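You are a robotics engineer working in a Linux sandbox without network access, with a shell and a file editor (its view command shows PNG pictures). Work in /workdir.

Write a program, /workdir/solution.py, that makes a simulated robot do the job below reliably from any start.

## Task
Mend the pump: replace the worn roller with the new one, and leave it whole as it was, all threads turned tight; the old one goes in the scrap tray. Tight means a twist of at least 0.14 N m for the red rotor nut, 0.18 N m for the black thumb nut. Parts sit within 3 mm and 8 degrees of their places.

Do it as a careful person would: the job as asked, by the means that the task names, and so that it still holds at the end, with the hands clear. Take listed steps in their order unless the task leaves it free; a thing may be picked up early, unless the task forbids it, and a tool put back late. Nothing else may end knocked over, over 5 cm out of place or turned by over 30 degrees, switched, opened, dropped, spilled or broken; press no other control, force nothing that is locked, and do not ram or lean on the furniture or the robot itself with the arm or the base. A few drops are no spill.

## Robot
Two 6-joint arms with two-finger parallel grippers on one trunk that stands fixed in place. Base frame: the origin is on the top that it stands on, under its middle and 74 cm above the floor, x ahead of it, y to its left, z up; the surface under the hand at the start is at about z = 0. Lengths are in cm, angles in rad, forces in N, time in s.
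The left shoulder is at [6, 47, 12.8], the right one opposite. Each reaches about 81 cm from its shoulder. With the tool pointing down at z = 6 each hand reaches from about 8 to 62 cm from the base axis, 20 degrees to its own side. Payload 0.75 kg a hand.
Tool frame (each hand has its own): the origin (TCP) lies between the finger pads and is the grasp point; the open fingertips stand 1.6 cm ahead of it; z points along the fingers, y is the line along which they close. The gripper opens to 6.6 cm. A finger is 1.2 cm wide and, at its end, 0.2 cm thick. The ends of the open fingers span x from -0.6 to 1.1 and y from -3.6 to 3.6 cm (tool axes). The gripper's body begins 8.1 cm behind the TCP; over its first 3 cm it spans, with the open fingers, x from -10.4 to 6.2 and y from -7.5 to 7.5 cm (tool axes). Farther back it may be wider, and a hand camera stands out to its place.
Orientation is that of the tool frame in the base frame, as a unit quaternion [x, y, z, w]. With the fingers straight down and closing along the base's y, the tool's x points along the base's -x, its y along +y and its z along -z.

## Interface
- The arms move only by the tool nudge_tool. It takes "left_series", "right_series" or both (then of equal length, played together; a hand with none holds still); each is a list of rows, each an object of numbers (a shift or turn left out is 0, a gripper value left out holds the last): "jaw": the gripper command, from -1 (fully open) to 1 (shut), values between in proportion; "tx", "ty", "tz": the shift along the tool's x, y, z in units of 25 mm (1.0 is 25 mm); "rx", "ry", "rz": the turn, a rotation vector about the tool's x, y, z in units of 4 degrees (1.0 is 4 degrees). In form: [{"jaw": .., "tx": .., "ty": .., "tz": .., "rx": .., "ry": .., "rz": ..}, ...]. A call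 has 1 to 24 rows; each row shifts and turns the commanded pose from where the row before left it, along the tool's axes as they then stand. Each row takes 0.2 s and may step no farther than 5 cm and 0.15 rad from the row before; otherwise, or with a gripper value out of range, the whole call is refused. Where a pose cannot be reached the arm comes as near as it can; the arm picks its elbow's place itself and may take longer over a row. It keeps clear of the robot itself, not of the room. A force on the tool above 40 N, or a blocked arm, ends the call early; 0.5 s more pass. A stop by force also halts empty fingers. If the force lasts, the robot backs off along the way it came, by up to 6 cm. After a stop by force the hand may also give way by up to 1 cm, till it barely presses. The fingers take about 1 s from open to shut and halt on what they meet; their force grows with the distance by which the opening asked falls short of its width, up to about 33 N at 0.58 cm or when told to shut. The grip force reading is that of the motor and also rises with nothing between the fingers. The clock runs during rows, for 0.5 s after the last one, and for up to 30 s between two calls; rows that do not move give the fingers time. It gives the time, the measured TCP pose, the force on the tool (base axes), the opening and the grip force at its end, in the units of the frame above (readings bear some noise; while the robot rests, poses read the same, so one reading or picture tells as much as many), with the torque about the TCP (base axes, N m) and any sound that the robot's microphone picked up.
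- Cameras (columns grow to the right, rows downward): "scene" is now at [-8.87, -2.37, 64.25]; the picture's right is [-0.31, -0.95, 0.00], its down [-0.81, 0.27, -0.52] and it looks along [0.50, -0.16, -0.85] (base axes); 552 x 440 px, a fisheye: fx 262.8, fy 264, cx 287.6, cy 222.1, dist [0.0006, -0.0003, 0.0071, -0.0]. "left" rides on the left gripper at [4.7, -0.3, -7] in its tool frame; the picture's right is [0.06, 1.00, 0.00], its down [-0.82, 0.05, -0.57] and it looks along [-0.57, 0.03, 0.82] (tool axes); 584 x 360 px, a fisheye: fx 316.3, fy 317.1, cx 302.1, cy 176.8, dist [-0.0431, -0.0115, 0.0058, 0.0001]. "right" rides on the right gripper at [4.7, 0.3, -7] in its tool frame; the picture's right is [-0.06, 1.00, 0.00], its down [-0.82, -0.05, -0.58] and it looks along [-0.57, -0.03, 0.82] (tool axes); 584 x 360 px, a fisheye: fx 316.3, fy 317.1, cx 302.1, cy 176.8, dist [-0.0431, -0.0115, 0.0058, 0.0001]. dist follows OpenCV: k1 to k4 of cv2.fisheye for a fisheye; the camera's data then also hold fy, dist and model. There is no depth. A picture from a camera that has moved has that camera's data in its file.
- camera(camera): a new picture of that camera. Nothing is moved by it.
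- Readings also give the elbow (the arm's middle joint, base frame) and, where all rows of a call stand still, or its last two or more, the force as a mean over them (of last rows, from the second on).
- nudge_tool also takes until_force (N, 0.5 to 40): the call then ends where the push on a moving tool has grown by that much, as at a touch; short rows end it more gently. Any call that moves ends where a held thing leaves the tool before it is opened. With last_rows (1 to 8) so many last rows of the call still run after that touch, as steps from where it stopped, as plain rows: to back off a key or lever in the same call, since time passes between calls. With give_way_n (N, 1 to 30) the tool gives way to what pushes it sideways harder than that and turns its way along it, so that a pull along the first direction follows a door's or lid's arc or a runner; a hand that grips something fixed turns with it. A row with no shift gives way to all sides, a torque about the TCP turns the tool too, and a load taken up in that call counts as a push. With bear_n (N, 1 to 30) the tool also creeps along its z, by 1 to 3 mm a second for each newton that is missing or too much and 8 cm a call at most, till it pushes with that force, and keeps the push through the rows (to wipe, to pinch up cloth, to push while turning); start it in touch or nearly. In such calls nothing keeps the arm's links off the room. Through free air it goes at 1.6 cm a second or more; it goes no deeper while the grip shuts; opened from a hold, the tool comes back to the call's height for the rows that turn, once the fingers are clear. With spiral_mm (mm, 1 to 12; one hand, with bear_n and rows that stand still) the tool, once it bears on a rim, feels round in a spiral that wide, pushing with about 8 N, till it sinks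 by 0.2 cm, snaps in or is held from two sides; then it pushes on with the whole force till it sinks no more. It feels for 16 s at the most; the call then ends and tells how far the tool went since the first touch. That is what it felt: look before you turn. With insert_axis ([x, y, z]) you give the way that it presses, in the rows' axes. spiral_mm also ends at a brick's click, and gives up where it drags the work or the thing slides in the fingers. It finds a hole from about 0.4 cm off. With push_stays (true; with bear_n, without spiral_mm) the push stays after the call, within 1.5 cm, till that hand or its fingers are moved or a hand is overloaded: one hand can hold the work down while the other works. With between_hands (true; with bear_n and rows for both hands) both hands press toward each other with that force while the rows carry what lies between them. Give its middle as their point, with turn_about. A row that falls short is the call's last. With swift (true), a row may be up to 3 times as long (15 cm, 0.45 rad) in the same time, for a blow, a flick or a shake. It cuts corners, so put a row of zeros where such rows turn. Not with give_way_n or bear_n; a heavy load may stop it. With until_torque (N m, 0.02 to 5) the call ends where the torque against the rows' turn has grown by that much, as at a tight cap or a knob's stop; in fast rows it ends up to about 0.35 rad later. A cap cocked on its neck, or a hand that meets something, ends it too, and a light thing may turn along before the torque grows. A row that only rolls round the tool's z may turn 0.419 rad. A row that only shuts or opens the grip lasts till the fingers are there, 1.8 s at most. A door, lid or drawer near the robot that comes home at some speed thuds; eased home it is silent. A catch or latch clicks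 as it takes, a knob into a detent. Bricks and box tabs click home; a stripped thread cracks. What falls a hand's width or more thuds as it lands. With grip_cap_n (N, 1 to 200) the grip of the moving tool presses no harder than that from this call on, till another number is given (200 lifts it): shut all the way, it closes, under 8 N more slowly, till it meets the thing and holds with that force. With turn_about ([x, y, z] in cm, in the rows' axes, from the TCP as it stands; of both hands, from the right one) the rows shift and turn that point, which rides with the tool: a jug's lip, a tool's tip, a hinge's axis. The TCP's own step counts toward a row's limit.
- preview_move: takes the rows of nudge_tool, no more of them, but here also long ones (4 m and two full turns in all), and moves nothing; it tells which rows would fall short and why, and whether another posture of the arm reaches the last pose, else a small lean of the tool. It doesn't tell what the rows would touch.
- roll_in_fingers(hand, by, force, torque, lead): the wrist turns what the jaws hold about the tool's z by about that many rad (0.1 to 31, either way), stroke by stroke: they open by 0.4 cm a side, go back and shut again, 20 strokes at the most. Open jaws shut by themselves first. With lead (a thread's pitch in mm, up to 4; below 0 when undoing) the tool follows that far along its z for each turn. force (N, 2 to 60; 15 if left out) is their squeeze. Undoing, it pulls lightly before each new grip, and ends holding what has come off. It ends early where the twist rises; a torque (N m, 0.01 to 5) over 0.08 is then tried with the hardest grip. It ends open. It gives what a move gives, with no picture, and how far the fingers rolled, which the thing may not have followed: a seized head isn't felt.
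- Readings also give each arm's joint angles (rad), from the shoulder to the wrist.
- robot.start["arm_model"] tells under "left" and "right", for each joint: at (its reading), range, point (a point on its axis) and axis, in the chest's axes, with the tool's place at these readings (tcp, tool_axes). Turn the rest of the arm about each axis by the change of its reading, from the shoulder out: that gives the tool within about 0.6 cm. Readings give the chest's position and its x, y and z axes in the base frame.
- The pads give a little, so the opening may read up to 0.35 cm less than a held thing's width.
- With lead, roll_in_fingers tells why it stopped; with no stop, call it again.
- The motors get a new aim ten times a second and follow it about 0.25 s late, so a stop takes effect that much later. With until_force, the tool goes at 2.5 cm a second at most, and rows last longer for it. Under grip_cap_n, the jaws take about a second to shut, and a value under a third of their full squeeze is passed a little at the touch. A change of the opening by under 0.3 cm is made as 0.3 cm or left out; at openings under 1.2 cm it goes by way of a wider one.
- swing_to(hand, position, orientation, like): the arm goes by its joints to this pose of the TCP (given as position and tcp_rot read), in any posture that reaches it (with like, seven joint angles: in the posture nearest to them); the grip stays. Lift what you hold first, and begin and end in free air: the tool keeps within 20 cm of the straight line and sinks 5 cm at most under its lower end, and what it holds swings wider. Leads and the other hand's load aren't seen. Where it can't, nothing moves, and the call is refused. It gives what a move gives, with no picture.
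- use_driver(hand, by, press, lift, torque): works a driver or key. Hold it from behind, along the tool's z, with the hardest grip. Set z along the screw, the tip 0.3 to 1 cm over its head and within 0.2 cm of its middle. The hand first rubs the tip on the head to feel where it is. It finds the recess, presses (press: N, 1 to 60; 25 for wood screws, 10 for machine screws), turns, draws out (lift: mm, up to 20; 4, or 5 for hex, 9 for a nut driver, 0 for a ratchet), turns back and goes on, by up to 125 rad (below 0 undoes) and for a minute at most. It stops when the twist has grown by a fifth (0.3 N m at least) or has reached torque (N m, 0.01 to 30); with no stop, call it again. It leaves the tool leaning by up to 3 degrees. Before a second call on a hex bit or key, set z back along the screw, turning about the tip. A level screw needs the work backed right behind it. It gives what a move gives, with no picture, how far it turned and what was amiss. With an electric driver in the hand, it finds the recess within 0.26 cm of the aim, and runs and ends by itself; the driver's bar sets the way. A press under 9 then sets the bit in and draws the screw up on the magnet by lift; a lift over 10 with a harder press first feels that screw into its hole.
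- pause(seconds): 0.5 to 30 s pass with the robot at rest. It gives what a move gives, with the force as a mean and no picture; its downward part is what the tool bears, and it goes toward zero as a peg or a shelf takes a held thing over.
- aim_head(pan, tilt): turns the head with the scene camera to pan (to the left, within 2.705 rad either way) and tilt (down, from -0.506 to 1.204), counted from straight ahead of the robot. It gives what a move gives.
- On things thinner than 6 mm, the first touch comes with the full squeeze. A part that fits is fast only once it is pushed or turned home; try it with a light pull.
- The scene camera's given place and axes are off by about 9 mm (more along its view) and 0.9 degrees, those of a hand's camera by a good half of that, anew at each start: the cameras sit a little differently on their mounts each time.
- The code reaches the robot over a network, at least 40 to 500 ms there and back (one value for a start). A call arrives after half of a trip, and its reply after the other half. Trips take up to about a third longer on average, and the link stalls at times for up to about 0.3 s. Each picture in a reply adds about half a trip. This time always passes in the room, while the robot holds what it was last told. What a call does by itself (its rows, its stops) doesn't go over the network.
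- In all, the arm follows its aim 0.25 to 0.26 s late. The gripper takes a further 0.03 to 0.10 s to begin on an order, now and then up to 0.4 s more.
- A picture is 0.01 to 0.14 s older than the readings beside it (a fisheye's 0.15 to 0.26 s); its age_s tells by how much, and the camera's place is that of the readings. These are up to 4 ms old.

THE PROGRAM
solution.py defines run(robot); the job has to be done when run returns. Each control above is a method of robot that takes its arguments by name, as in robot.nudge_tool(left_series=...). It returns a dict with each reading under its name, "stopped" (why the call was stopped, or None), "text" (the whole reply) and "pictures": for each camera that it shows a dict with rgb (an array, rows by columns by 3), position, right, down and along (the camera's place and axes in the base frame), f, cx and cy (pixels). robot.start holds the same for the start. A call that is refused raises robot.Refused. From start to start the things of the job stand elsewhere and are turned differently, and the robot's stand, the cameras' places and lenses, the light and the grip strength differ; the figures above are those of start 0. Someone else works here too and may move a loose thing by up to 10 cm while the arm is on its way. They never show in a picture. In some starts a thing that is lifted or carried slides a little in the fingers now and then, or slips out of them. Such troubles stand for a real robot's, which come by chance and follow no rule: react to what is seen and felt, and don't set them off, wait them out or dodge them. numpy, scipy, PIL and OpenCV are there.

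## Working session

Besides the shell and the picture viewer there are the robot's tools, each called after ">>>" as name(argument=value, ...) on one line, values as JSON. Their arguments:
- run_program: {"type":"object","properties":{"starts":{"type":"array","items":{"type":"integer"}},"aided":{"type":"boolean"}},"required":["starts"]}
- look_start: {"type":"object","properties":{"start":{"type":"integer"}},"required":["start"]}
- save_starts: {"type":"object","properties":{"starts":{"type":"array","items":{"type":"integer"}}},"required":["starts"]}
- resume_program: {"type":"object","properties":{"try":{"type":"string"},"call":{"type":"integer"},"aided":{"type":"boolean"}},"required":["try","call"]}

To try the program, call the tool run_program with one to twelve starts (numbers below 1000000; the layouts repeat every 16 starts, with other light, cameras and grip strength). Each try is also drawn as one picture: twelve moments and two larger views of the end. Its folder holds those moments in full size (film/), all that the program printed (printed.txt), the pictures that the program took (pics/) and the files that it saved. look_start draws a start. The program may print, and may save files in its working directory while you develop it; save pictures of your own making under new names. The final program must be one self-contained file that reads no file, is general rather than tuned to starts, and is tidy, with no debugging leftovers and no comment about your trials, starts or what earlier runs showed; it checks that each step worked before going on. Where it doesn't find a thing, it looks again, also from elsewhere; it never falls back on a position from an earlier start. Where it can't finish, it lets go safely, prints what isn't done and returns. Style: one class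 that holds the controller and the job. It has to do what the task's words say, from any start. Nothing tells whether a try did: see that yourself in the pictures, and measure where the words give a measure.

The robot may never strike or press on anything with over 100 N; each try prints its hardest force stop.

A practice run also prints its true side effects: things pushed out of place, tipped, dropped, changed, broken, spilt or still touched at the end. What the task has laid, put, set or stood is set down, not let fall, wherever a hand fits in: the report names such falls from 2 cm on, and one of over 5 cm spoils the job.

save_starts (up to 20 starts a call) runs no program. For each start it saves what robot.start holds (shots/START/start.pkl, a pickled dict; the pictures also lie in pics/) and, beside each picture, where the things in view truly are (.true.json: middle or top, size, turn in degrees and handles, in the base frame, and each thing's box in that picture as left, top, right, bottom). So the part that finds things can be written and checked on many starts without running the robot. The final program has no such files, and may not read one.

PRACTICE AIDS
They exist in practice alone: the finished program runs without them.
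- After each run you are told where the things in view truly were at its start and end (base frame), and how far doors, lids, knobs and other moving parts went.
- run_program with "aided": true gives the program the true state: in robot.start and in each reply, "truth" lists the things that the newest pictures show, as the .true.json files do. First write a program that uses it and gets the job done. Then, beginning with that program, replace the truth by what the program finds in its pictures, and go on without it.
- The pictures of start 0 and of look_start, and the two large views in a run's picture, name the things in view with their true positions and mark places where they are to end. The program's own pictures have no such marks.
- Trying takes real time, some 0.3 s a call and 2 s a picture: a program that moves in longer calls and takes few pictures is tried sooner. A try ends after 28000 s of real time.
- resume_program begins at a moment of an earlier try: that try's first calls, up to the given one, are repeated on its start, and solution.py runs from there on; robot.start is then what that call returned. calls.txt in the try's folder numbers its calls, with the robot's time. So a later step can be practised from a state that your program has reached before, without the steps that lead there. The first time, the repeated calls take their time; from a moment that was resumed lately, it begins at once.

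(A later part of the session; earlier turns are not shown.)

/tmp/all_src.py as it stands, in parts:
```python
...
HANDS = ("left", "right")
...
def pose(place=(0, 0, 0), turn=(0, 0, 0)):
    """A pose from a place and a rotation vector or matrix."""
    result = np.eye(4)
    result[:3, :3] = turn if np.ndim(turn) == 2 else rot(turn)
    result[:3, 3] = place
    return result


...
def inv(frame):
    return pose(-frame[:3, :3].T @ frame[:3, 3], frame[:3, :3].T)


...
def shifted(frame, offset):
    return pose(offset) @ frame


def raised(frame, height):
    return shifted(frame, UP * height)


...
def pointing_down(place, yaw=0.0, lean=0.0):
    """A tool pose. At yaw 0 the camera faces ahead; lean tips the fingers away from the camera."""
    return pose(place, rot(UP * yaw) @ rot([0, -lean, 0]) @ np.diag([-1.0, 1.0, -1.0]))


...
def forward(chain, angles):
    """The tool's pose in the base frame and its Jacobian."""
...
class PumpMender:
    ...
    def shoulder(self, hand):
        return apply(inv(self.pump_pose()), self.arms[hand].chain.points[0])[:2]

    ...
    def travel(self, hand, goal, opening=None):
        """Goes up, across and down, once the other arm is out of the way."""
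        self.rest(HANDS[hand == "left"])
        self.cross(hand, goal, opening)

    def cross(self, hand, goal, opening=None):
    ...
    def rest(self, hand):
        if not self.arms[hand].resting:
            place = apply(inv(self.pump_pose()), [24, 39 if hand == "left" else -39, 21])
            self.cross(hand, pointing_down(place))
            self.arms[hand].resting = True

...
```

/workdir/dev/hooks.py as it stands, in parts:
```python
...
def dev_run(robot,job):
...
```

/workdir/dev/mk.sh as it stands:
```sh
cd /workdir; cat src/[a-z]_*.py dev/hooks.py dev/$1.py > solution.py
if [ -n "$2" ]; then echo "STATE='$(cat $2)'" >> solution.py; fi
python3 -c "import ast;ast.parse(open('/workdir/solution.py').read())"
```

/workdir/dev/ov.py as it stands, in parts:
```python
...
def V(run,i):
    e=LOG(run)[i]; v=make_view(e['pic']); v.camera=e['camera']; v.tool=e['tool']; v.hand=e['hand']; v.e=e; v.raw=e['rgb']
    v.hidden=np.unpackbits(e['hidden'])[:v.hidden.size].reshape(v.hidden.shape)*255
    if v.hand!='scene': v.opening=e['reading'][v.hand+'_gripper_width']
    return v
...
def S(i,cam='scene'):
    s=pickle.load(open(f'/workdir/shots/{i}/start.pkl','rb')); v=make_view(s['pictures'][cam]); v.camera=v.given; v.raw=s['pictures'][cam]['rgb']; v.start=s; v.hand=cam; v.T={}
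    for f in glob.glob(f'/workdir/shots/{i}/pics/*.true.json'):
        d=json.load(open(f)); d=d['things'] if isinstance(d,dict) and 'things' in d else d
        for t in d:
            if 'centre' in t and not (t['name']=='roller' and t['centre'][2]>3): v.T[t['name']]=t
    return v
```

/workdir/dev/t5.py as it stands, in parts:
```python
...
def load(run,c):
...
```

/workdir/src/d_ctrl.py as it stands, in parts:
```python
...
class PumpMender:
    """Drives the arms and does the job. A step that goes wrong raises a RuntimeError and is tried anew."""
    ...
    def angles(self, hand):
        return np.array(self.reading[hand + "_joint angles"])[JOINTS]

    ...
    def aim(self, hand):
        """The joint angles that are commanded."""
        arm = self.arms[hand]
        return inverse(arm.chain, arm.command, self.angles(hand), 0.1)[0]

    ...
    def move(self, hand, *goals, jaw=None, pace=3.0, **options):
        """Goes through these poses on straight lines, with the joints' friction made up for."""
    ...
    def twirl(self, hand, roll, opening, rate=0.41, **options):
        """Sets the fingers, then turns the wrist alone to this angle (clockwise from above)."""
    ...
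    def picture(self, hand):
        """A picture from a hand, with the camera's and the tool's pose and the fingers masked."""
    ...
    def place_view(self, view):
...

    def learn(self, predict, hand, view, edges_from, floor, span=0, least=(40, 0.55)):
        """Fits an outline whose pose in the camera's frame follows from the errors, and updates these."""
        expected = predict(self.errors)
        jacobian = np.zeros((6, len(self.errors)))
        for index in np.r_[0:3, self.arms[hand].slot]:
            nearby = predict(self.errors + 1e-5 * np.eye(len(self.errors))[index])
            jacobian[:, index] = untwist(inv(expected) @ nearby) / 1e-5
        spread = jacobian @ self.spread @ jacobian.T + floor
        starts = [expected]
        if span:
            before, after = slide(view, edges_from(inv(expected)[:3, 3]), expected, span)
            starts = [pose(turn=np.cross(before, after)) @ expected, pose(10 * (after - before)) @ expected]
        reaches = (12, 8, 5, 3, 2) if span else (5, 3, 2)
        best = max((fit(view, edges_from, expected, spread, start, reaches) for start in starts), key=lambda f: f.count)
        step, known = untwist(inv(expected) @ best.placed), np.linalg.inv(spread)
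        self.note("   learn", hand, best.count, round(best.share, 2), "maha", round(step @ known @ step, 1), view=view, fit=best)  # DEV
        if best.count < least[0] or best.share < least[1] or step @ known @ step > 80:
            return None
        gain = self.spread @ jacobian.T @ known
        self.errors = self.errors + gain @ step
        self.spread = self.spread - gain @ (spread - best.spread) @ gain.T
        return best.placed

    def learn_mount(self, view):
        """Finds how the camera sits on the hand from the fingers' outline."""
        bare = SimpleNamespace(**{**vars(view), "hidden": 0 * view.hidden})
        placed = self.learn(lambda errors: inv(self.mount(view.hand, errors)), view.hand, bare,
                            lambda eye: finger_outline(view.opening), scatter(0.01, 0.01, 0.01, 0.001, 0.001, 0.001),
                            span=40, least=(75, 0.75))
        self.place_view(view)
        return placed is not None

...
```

```bash
cd /workdir; sed 's/np.float64//g' runs/012*/out.txt | cut -c1-330
```

```text
[28]   > nudge_tool left {} t 46.5 at [-0.06  6.03 17.97] F [-2.4, 2.8, -0.2] Tz 0.01 w 3.99 0.1 roll 1.087 lead [-3 -7 -1  1 -6] 
[29]    learn left 277 0.93 maha 14.7 #0
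[29]    local [ 0.2  0.8 -0.1] [1.2 0.4 0.2] [-0.04  0.06  0.03]
[29]    part left thumb nut [ 0.03  6.   12.05] tilt 0.3 102 0.98 #0
[29]    trim left [ 0.3 -1.   0. ] [-0.5 -0.3 -0.1] [-3.  -7.4 -1.2  1.4 -5.5 -3.4]
[30]   > nudge_tool left {} t 48.8 at [ 0.06  6.04 14.71] F [4.8, -8.4, 12.8] Tz -0.01 w 3.95 0.0 roll 1.084 lead [ 0 -6  1 -1 -4] 
[30]    close [-0.6 -0.4 -4.1] [ 0.4  0.2 -0. ]
[31]   > nudge_tool left {} t 50.2 at [ 0.06  6.05 14.69] F [-3.8, 8.9, 9.4] Tz -0.05 w 3.95 0.1 roll 1.086 lead [ 4 10  5  2 -7] 
[31]    close [-0.6 -0.5 -3.9] [ 0.5  0.3 -0. ]
[32]   > nudge_tool left {} t 51.6 at [ 0.05  6.02 14.68] F [1.4, 1.5, 20.7] Tz -0.07 w 3.91 0.0 roll 1.086 lead [ 5 21  4  5 -6] 
[32]    close [-0.5 -0.2 -3.8] [ 0.6  0.5 -0.1]
[33]   > nudge_tool left {} t 52.9 at [ 0.05  6.06 14.68] F [-2.7, 10.1, 12.8] Tz 0.06 w 3.99 0.1 roll 1.086 lead [ 5 32  5  7  0] 
[33]    trim left [-0.5 -0.6 -3.8] [ 0.4  0.2 -0.1] [ 5.3 31.8  4.9  7.   0.4 -5.6]
[34]   > nudge_tool left {} t 55.9 at [ 2.39  5.73 14.73] F [20.4, -16.5, 11.8] Tz 0.88 w 3.91 1.0 roll -2.876 lead [35 21 23 25 39] 
[35]   > nudge_tool left {'grip_cap_n': 24} t 57.2 at [ 1.66  5.07 14.72] F [-4.6, 4.5, -7.1] Tz 0.11 w 2.28 1.7 roll -2.897 lead [22 19 26 12 47] stopped in row 1 (left hand): the force on the tool passed its limit at 44 N (the readings are from after the stop); the commanded pose is now the measured one
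[35] [1.047, 0.496, 0.0, 1.161, 0.031, 1.408, -2.897]
[36]    TRUE black thumb nut [ 0.  6. 13.] yaw -107.0 tilt 0 [2.8, 2.8, 1.8] [12.1, 13.9]
[36]    TRUE black thumb nut [ 0. -6. 13.] yaw -90.0 tilt 0 [2.8, 2.8, 1.8] [12.1, 13.9]
[39]   > nudge_tool left {'grip_cap_n': 24} t 61.4 at [ 2.25  5.52 14.78] F [-4.7, 8.2, -3.8] Tz -0.01 w 0.0 0.0 roll -2.021 lead [ 10 -19  -2  10  -6] stopped in row 4 (left hand): the held thing left the tool; the commanded pose is now the measured one
[39] [1.037, 0.496, 0.0, 1.159, 0.021, 1.415, -2.021]
[40]    TRUE black thumb nut [ 0.  6. 13.] yaw -107.0 tilt 0 [2.8, 2.8, 1.8] [12.1, 13.9]
[40]    TRUE black thumb nut [ 0. -6. 13.] yaw -90.0 tilt 0 [2.8, 2.8, 1.8] [12.1, 13.9]
[41] CHECKPOINT end after call 41
[41] errors [28.86 -2.29  0.02] [ 1.23 -0.91 -0.31 -2.17  1.88  1.04  0.11  0.06] [-0.52 -0.44  0.08] [ 0.91 -0.41  0.97 -2.91  0.95  2.52  0.1   0.01] [ 0.05  0.31 -0.17] leads [[[-3, -36, -13, -4, -4, -4], [4, 0, 2, 4, 7, 6]], [[-5, -34, -14, -4, -4, -6], [4, -2, 1, 4, 8, 3]]]
```

```bash
cd /workdir; python3 - <<'E'
s=open('src/d_ctrl.py').read()
s=s.replace('''    def learn(self, predict, hand, view, edges_from, floor, span=0, least=(40, 0.55)):''','''    def learn(self, predict, hand, view, edges_from, floor, span=0, least=(40, 0.55), shifts=()):''')
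s=s.replace('''            starts = [pose(turn=np.cross(before, after)) @ expected, pose(10 * (after - before)) @ expected]
''','''            starts = [pose(turn=np.cross(before, after)) @ expected, pose(10 * (after - before)) @ expected]
            starts += [shifted(expected, shift) for shift in shifts]
''')
s=s.replace('''                            span=40, least=(75, 0.75))''','''                            span=40, least=(88, 0.88), shifts=0.5 * (np.array(list(np.ndindex(3, 3, 3))) - 1))''')
open('src/d_ctrl.py','w').write(s)
E
cd dev; cat > t14.py <<'E'
from ov import *
import time
class R:
    Refused=KeyError
    def __init__(s,st): s.start=st
    def camera(s,camera): return s.start
PumpMender.note=lambda s,*a,view=None,fit=None: print(*a[2:],end=' | ')
PumpMender.keep=lambda s,v:None
for i in range(16):
    v=S(i); m=PumpMender(R(v.start)); t=time.time()
    for h in HANDS: m.learn_mount(m.picture(h)); print(m.errors[m.arms[h].slot[8:11]],end=' ')
    print('%.1fs'%(time.time()-t))
v=S(8); m=PumpMender(R(v.start))
for k in range(6,11):
    m=PumpMender(R(v.start)); w=V('011_start8',k); w.read=w.given@inv(m.arms['left'].mount); m.place_view(w); m.learn_mount(w); print(m.errors[11:14],np.degrees(m.errors[14:17]))
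E
python3 t14.py | sed 's/np.float64//g'
cat > e12.py <<'E'
def job(m):
    D=[]
    def rec(h,kind):
        r=m.reading; D.append(dict(h=h,kind=kind,q=m.angles(h),aim=m.aim(h),F=r[h+'_ft_force'],T=r[h+'_torque'],t=r['time'],p=r[h+'_position']))
    for h in HANDS: m.rest(h)
    for h,s in (('right',-1),('left',1)):
        sh=m.shoulder(h)
        for r,z in ((28,18),(36,21),(44,18),(50,20),(53,18),(55,18)):
            p=np.r_[sh+r*np.array([np.cos(1.2),-s*np.sin(1.2)]),z]
            g=pointing_down(p,-s*1.2)
            m.travel(h,g); rec(h,'out')
            m.move(h,raised(g,-3),pace=1.0); rec(h,'down')
            if r in (36,50,55):
                for k in range(3): m.twirl(h,2.9*(-1)**k if k<2 else 0,4); rec(h,'twirl')
            m.move(h,g,pace=1.0); rec(h,'up')
            if r in (28,44,53):
                for k in range(3): m.twirl(h,2.9*(-1)**k if k<2 else 0,4); rec(h,'twirl')
    pickle.dump((D,{h:m.arms[h].chain for h in HANDS}),open('data.pkl','wb'))
def run(robot): dev_run(robot,job)
E
cd ..; sh dev/mk.sh e12
```

```text
97 0.97 maha 2.9 | [-0.22 -0.05  0.3 ] 96 0.96 maha 1.7 | [-0.07 -0.32  0.27] 0.5s
100 1.0 maha 1.6 | [-0.33  0.15  0.29] 100 1.0 maha 0.9 | [ 0.15  0.06 -0.24] 0.5s
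98 0.99 maha 4.8 | [-0.25 -0.34  0.63] 99 0.99 maha 4.5 | [ 0.45 -0.05 -0.86] 0.5s
100 1.0 maha 3.7 | [ 0.54 -0.2   0.23] 100 1.0 maha 1.1 | [-0.05  0.1  -0.04] 0.5s
98 0.98 maha 1.7 | [0.22 0.26 0.07] 99 0.99 maha 2.5 | [ 0.21 -0.33  0.29] 0.5s
99 0.99 maha 3.2 | [ 0.23 -0.08 -0.79] 96 0.97 maha 10.4 | [-0.16  0.    1.43] 0.5s
91 0.91 maha 4.1 | [-0.46  0.53  0.48] 99 0.99 maha 1.0 | [ 0.04 -0.28 -0.31] 0.5s
99 0.99 maha 4.2 | [0.35 0.17 0.14] 97 0.97 maha 4.4 | [0.47 0.44 0.17] 0.5s
100 1.0 maha 5.0 | [-0.09 -0.18 -1.01] 100 1.0 maha 1.6 | [ 0.07  0.3  -0.17] 0.5s
96 0.97 maha 4.2 | [ 0.44 -0.33  0.31] 100 1.0 maha 3.1 | [0.29 0.1  0.63] 0.5s
100 1.0 maha 2.6 | [ 0.27 -0.4  -0.05] 100 1.0 maha 1.0 | [0.06 0.29 0.29] 0.5s
98 0.99 maha 1.7 | [ 0.1  -0.49  0.03] 97 0.98 maha 4.9 | [-0.21 -0.03  1.08] 0.5s
99 0.99 maha 1.5 | [-0.32  0.14  0.15] 96 0.96 maha 6.1 | [0.5  0.95 0.08] 0.5s
93 0.95 maha 10.0 | [-0.44  0.    1.5 ] 98 0.98 maha 2.2 | [-0.29 -0.26  0.44] 0.5s
99 0.99 maha 2.7 | [-0.35  0.27 -0.53] 94 0.94 maha 3.7 | [0.69 0.29 0.4 ] 0.5s
96 0.96 maha 2.9 | [0.07 0.11 0.51] 100 1.0 maha 6.2 | [-0.17 -0.39 -0.97] 0.5s
100 1.0 maha 4.9 | [-0.08 -0.18 -1.01] [-0.37  0.   -0.06]
95 0.95 maha 4.8 | [-0.1  -0.17 -1.01] [-0.35  0.07 -0.05]
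100 1.0 maha 5.0 | [-0.1  -0.18 -1.01] [-0.4   0.08 -0.06]
100 1.0 maha 5.0 | [-0.1  -0.18 -1.01] [-0.38  0.09 -0.05]
100 1.0 maha 5.0 | [-0.08 -0.18 -1.01] [-0.39 -0.04 -0.04]
```

>>> run_program(starts=[7,14])

```text
start 7: the program ran to its end; ended at 8 s after 5 calls; force stops 0; side effects: none; picture: runs/013_start7/film.png
truly, at the start (base frame, cm): steel rotor middle [34.7, 3.0, 7.3], turned -90.0 degrees; roller middle [42.0, -8.1, 1.1], turned 91.0 degrees; blue rotor disc middle [34.7, 3.0, 8.9], turned -90.0 degrees; amber pump guard middle [34.7, 3.0, 11.7], turned -90.0 degrees; black thumb nut middle [34.7, 9.0, 13.0], turned -90.0 degrees; black thumb nut middle [34.7, -3.0, 13.0], turned -90.0 degrees; worn roller middle [32.8, 3.0, 7.3], turned -90.0 degrees; scrap tray top [29.5, -30.0, 0.4], turned 42.0 degrees; scrap tray middle [29.5, -30.0, 1.4], turned 42.0 degrees; leaflet middle [56.6, 1.3, 13.3], turned -94.0 degrees; filling nozzle middle [32.2, 40.2, 3.4], turned 90.0 degrees; green piston middle [37.2, 40.2, 4.0], turned 90.0 degrees; filling nozzle middle [32.2, 45.0, 3.4], turned 90.0 degrees; red piston middle [37.2, 45.0, 4.0], turned 90.0 degrees; yellow pump cylinder middle [-2.3, -13.5, 2.8], turned -86.0 degrees; grey parts block middle [34.7, 45.0, 1.4], turned -90.0 degrees
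truly, at the end (base frame, cm): steel rotor middle [34.7, 3.0, 7.3], turned -90.0 degrees; roller middle [42.0, -8.1, 1.1], turned 91.0 degrees; blue rotor disc middle [34.7, 3.0, 8.9], turned -90.0 degrees; amber pump guard middle [34.7, 3.0, 11.7], turned -90.0 degrees; black thumb nut middle [34.7, 9.0, 13.0], turned -90.0 degrees; black thumb nut middle [34.7, -3.0, 13.0], turned -90.0 degrees; worn roller middle [32.8, 3.0, 7.3], turned -90.0 degrees; scrap tray top [29.5, -30.0, 0.4], turned 42.0 degrees; filling nozzle middle [32.2, 40.2, 3.4], turned 90.0 degrees; filling nozzle middle [32.2, 45.0, 3.4], turned 90.0 degrees; purple nozzle cap middle [24.7, 45.0, 0.8], turned 90.0 degrees; green piston middle [37.2, 40.2, 4.0], turned 90.0 degrees; filling nozzle middle [32.2, 49.8, 3.4], turned 90.0 degrees; red piston middle [37.2, 45.0, 4.0], turned 90.0 degrees; scrap tray middle [29.5, -30.0, 1.4], turned 42.0 degrees; purple nozzle cap middle [24.7, 50.5, 0.8], turned 90.0 degrees
ion.py", line 1054, in cross
    if self.move(hand, *poses, goal, jaw=opening, pace=3.5):
       ~~~~~~~~~^^^^^^^^^^^^^^^^^^^^^^^^^^^^^^^^^^^^^^^^^^^
  File "solution.py", line 782, in move
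    if not self.send(hand, poses + poses[-1:], jaw, **options):
           ~~~~~~~~~^^^^^^^^^^^^^^^^^^^^^^^^^^^^^^^^^^^^^^^^^^
  File "solution.py", line 738, in send
    raise RuntimeError(f"the {hand} arm was stopped: {reply['stopped']}")
RuntimeError: the right arm was stopped: stopped in row 3 (right hand): the arm was blocked (upper arm on something outside); the commanded pose is now the measured one

start 14: the program ran to its end; ended at 183 s after 77 calls; force stops 0; side effects: none; picture: runs/013_start14/film.png
truly, at the start (base frame, cm): steel rotor middle [34.7, -2.0, 7.3], turned -90.0 degrees; roller middle [45.1, 2.3, 1.1], turned -150.0 degrees; blue rotor disc middle [34.7, -2.0, 8.9], turned -90.0 degrees; amber pump guard middle [34.7, -2.0, 11.7], turned -90.0 degrees; black thumb nut middle [34.7, 4.0, 13.0], turned -90.0 degrees; black thumb nut middle [34.7, -8.0, 13.0], turned -90.0 degrees; worn roller middle [32.8, -2.0, 7.3], turned -90.0 degrees; scrap tray top [39.1, -19.8, 0.4], turned 19.0 degrees; scrap tray middle [39.1, -19.8, 1.4], turned 19.0 degrees; filling nozzle middle [32.2, 35.2, 3.4], turned 90.0 degrees; green piston middle [37.2, 35.2, 4.0], turned 90.0 degrees; leaflet middle [58.6, -2.0, 13.3], turned -90.0 degrees; filling nozzle middle [32.2, 40.0, 3.4], turned 90.0 degrees; red piston middle [37.2, 40.0, 4.0], turned 90.0 degrees; yellow pump cylinder middle [-2.3, -18.5, 2.8], turned -86.0 degrees; grey parts block middle [34.7, 40.0, 1.4], turned -90.0 degrees
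truly, at the end (base frame, cm): steel rotor middle [34.7, -2.0, 7.3], turned -90.0 degrees; roller middle [45.1, 2.3, 1.1], turned -150.0 degrees; blue rotor disc middle [34.7, -2.0, 8.9], turned -90.0 degrees; amber pump guard middle [34.7, -2.0, 11.7], turned -90.0 degrees; black thumb nut middle [34.7, 4.0, 13.0], turned -90.0 degrees; black thumb nut middle [34.7, -8.0, 13.0], turned -90.0 degrees; worn roller middle [32.8, -2.0, 7.3], turned -90.0 degrees; scrap tray top [39.1, -19.8, 0.4], turned 19.0 degrees; scrap tray middle [39.1, -19.8, 1.4], turned 19.0 degrees; leaflet middle [58.6, -2.0, 13.3], turned -90.0 degrees; yellow pump cylinder middle [-2.3, -18.5, 2.8], turned -86.0 degrees; filling nozzle middle [32.2, 35.2, 3.4], turned 90.0 degrees; green piston middle [37.2, 35.2, 4.0], turned 90.0 degrees
```

```bash
cd /workdir/dev; cat > t15.py <<'E'
from ov import *
np.set_printoptions(precision=2,suppress=True,linewidth=200)
for run in sys.argv[1:]:
    D,C=pickle.load(open(f'/workdir/runs/{run}/data.pkl','rb'))
    for d in D:
        if d['h']=='left' and run!=sys.argv[1]: continue
        T,J=forward(C[d['h']],d['q']); tau=(J[:3].T@np.array(d['F']))/100+J[3:].T@np.array(d['T'])
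        print(d['h'][0],d['kind'].ljust(5),'lev',np.round(-J[2,1:3]).astype(int),'z %.2f'%d['p'][2],'lead',np.round(1000*(d['aim']-d['q'])).astype(int),'tau',tau[:5])
E
python3 t15.py 013_start7 013_start14
```

```text
Traceback (most recent call last):
  File "/workdir/dev/t15.py", line 4, in <module>
    D,C=pickle.load(open(f'/workdir/runs/{run}/data.pkl','rb'))
                    ~~~~^^^^^^^^^^^^^^^^^^^^^^^^^^^^^^^^^^^^^^
FileNotFoundError: [Errno 2] No such file or directory: '/workdir/runs/013_start7/data.pkl'
```

```bash
cd /workdir/dev; tail -5 ../runs/013_start7/out.txt | cut -c1-300 | head -1; grep '>' ../runs/013_start7/out.txt | cut -c1-200;  python3 t15.py 013_start14; ls ../runs/013_start7/film
```

```text
  File "solution.py", line 738, in send
[5]   > nudge_tool right {} t 8.4 at [ 23.08 -37.21  20.99] F [0.9, 1.2, 0.5] Tz 0.0 w 6.6 0.2 roll 0.4 lead [ 689  308 -156  -11 -150] stopped in row 3 (right hand): the arm was blocked (upper arm on
r out   lev [28 30] z 17.96 lead [  3   3 -14   1  -7  -6] tau [-0.23  0.81  3.12 -0.18  1.72]
r down  lev [28 29] z 14.99 lead [-2 -1  6 -4 -7  2] tau [ 0.18 -0.99 -1.1   0.18  0.19]
r up    lev [28 29] z 18.04 lead [  0 -27 -17  -1   3   1] tau [-0.16  1.44  1.4  -0.14 -0.34]
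r twirl lev [28 30] z 18.27 lead [ -1 -25 -12   1   1  11] tau [ 0.05  0.73  0.03 -0.06 -0.52]
r twirl lev [28 30] z 18.36 lead [ -1 -23 -10   3   1 -11] tau [ 0.18  0.92  0.    0.13 -0.58]
r twirl lev [28 30] z 18.39 lead [ -1 -22 -10   1   2   9] tau [-0.33  0.65 -0.1  -0.16 -0.59]
r out   lev [36 30] z 20.75 lead [ -4   1 -20   4  14  -1] tau [0.2  0.59 2.99 0.01 1.53]
r down  lev [36 30] z 17.83 lead [-1 -1  1  1 -2 -2] tau [-0.05 -1.36 -1.4   0.03  0.02]
r twirl lev [36 29] z 17.56 lead [ 0 -4 -4 -1  1 15] tau [ 0.19 -0.53 -0.67  0.02 -0.06]
r twirl lev [36 29] z 17.50 lead [ -1  -5  -6   1  -1 -17] tau [-0.21 -0.59 -0.76 -0.06 -0.02]
r twirl lev [36 29] z 17.48 lead [-1 -6 -6  3  1 10] tau [ 0.25 -0.36  0.09  0.14  0.23]
r up    lev [36 30] z 20.91 lead [ -2 -34 -17   2   4   2] tau [ 0.73  2.08  1.42  0.32 -0.45]
r out   lev [44 30] z 17.83 lead [  0  -3 -16   1   2  -5] tau [-0.15  1.33  3.88  0.    2.16]
r down  lev [44 30] z 14.87 lead [-4 -4  4  9 -7 -4] tau [ 0.1  -1.35 -1.39 -0.04 -0.16]
r up    lev [44 30] z 17.55 lead [  1 -40 -20   6   9   1] tau [-0.12  2.12  1.41 -0.07 -0.21]
r twirl lev [44 30] z 17.89 lead [ -1 -37 -14   2   5  10] tau [-0.03  1.21  0.55  0.01 -0.33]
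r twirl lev [44 30] z 18.09 lead [ -1 -36  -9   2   1 -17] tau [-0.06  0.94 -0.34  0.02 -0.75]
r twirl lev [44 30] z 18.16 lead [ -1 -35  -9   2   2   5] tau [-0.22  0.56 -1.21 -0.17 -1.21]
r out   lev [50 30] z 19.82 lead [ -1  -1 -24   3  10  -1] tau [0.31 1.82 4.11 0.18 2.87]
r down  lev [50 30] z 16.31 lead [  2 -46  -3   4  -2  -9] tau [-0.09 -1.05 -4.27 -0.08 -3.22]
r twirl lev [50 30] z 16.33 lead [  0 -44  -3   1   1   6] tau [-0.35 -0.4  -3.04 -0.11 -2.45]
r twirl lev [50 30] z 16.46 lead [  0 -42  -2   1   1 -17] tau [-0.21 -1.16 -3.81 -0.05 -2.74]
r twirl lev [50 30] z 16.28 lead [  0 -41 -11   1   8   5] tau [-0.47 -0.27 -2.75 -0.18 -2.26]
r up    lev [50 30] z 19.87 lead [ -2  -4 -17   1   7  -5] tau [0.18 1.94 4.15 0.12 2.85]
r out   lev [53 29] z 17.73 lead [  2   0 -26   4  15  -9] tau [-0.19  2.05  4.38 -0.11  3.61]
r down  lev [53 30] z 13.98 lead [ -2 -47  -7  -2   2  -4] tau [-0.06 -1.62 -4.63  0.02 -3.71]
r up    lev [53 29] z 17.83 lead [  2   5 -36   2  19   0] tau [-0.19  2.19  4.41 -0.14  3.53]
r twirl lev [53 29] z 17.80 lead [  0  -7 -17   1  10   8] tau [ 0.13 -1.56 -1.97  0.08 -1.18]
r twirl lev [53 29] z 17.87 lead [  0  -7 -12   2   3 -18] tau [-0.21 -0.9  -0.48 -0.1   0.14]
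r twirl lev [53 29] z 17.74 lead [  0 -11  -9   2   5   3] tau [-0.17 -0.19  0.28 -0.05  0.44]
r out   lev [55 28] z 17.85 lead [ -2   4 -37  -4  17  -3] tau [-0.4   1.36  2.05 -0.08  2.22]
r down  lev [55 29] z 13.93 lead [  4 -52  -4  -1  -2  -4] tau [-0.08 -2.05 -4.68 -0.01 -4.35]
r twirl lev [55 29] z 14.02 lead [  0 -44 -14  -1   7  10] tau [-0.08 -1.52 -4.01  0.03 -3.83]
r twirl lev [55 29] z 14.61 lead [  0 -42   2   1  -7 -15] tau [-0.34  2.    1.86 -0.03  0.96]
r twirl lev [55 29] z 14.63 lead [  0 -41  -2   1  -7   5] tau [-0.68 -0.31 -1.31 -0.25 -1.37]
r up    lev [55 28] z 17.87 lead [ -4  -3 -23   6   8  -1] tau [0.05 1.3  1.92 0.04 2.08]
l out   lev [28 29] z 18.04 lead [  3   1 -11   1  -8  -3] tau [-0.29  0.66  2.47 -0.27  1.36]
l down  lev [28 29] z 14.95 lead [-2  2  0 -1  0  4] tau [-0.05 -0.99 -1.48  0.04 -0.11]
l up    lev [28 30] z 18.10 lead [ -2 -26 -14   1   5  -5] tau [-0.03  1.2   0.99  0.01 -0.38]
l twirl lev [28 30] z 18.32 lead [  3 -23  -9  -1   1 -13] tau [ 0.14  0.56 -0.6   0.07 -0.7 ]
l twirl lev [28 30] z 18.41 lead [  1 -23  -7  -3  -1  17] tau [-0.12  0.84  1.2  -0.09  0.06]
l twirl lev [28 30] z 18.46 lead [  2 -21  -5  -3   0 -12] tau [ 0.03  0.54  0.07  0.09 -0.35]
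l out   lev [36 30] z 20.91 lead [ 5 -3 -8 -4  1  0] tau [-0.1   0.42  2.49 -0.08  1.33]
l down  lev [36 29] z 17.87 lead [ 3 -5  1 -1 -4  7] tau [-0.27 -0.87 -1.11 -0.05 -0.09]
l twirl lev [36 29] z 17.68 lead [  1  -5  -2  -1  -2 -11] tau [-0.05 -0.68 -0.05 -0.08  0.43]
l twirl lev [36 29] z 17.65 lead [-1 -7 -2  1 -2 11] tau [-0.65  0.05  1.   -0.27  0.5 ]
l twirl lev [36 29] z 17.61 lead [  0  -7  -2  -1   0 -10] tau [ 0.47 -0.09  0.5   0.2   0.25]
l up    lev [36 30] z 20.94 lead [ -3 -38 -10   2  -2   0] tau [-0.15  1.55  0.66 -0.15 -0.61]
l out   lev [44 30] z 17.82 lead [  2  -1 -16  -1   5   4] tau [0.35 1.1  3.29 0.17 1.87]
l down  lev [44 30] z 14.88 lead [ 1 -1 -2  6 -2 -1] tau [-0.22 -1.36 -1.07 -0.2   0.03]
l up    lev [44 30] z 17.70 lead [ -5 -45  -6   1  -4  -7] tau [-0.12  2.03  1.23 -0.03 -0.26]
l twirl lev [44 30] z 17.96 lead [ -3 -40  -6   1  -1 -11] tau [ 0.27  1.54  0.74  0.11 -0.38]
l twirl lev [44 30] z 18.05 lead [ -1 -38  -6  -1  -1  15] tau [ 0.    0.72 -0.99  0.02 -1.06]
l twirl lev [44 30] z 18.09 lead [ -1 -36  -6  -1   1 -12] tau [-0.1   1.1   0.05 -0.05 -0.69]
l out   lev [50 30] z 19.69 lead [  1  -2 -16  -1   7   2] tau [-0.22  1.67  3.93 -0.02  2.82]
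l down  lev [50 30] z 16.35 lead [ -3 -48   2   1  -3  11] tau [ 0.43 -0.78 -3.92  0.15 -3.1 ]
l twirl lev [50 30] z 16.35 lead [ -1 -46  -2   1  -3 -10] tau [ 0.13  0.43 -0.77  0.08 -1.06]
l twirl lev [50 30] z 16.43 lead [ -1 -42  -6   1  -1  17] tau [-0.08  1.89  0.7  -0.04 -0.54]
l twirl lev [50 30] z 16.51 lead [ -1 -40  -5   1  -3  -7] tau [-0.13  0.5  -0.97 -0.01 -1.22]
l up    lev [50 30] z 19.73 lead [  1  -4 -15  -1   3   0] tau [ 0.01  1.49  3.49 -0.02  2.5 ]
l out   lev [53 29] z 17.78 lead [ -3  -2 -20   2   7  11] tau [0.8  2.29 4.01 0.22 3.07]
l down  lev [53 30] z 14.20 lead [  2 -52   6  -4 -11   7] tau [-0.22 -1.61 -4.39 -0.07 -3.52]
l up    lev [53 30] z 17.76 lead [  1   0 -20  -4  11   7] tau [-0.4   2.22  3.95 -0.1   3.07]
l twirl lev [53 29] z 17.67 lead [ -2 -10  -9   1   2 -11] tau [0.24 1.44 2.87 0.17 2.32]
l twirl lev [53 29] z 17.60 lead [ -2 -12  -9  -1   2  17] tau [-0.08 -1.34 -1.64  0.02 -0.95]
l twirl lev [53 29] z 17.42 lead [ -1 -11 -15  -2   9  -9] tau [ 0.11 -0.29 -0.05  0.08  0.11]
l out   lev [55 28] z 17.61 lead [ -5 -31  31   4 -21   2] tau [-0.24  0.55  0.91 -0.12  1.13]
l down  lev [55 29] z 14.16 lead [ -1 -59  18  -4 -10   9] tau [ 0.52 -1.55 -3.98  0.2  -3.91]
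l twirl lev [55 29] z 14.12 lead [ -1 -46  -2   1  -3  -8] tau [ 0.23  1.6   0.33  0.16 -0.75]
l twirl lev [55 29] z 14.07 lead [ -1 -46  -8  -2   1  24] tau [ 0.48 -1.7  -3.73  0.14 -3.42]
l twirl lev [55 29] z 14.32 lead [ -1 -43  -6  -4   1  -5] tau [-0.15 -0.17 -1.48  0.01 -1.73]
l up    lev [55 28] z 17.46 lead [  1 -10 -16  -1   2   2] tau [-0.16  0.88  1.48 -0.09  1.74]
00_0s.png
01_0s.png
02_0s.png
03_7s.png
04_7s.png
05_7s.png
06_7s.png
07_7s.png
08_7s.png
09_8s.png
10_8s.png
11_8s.png
```

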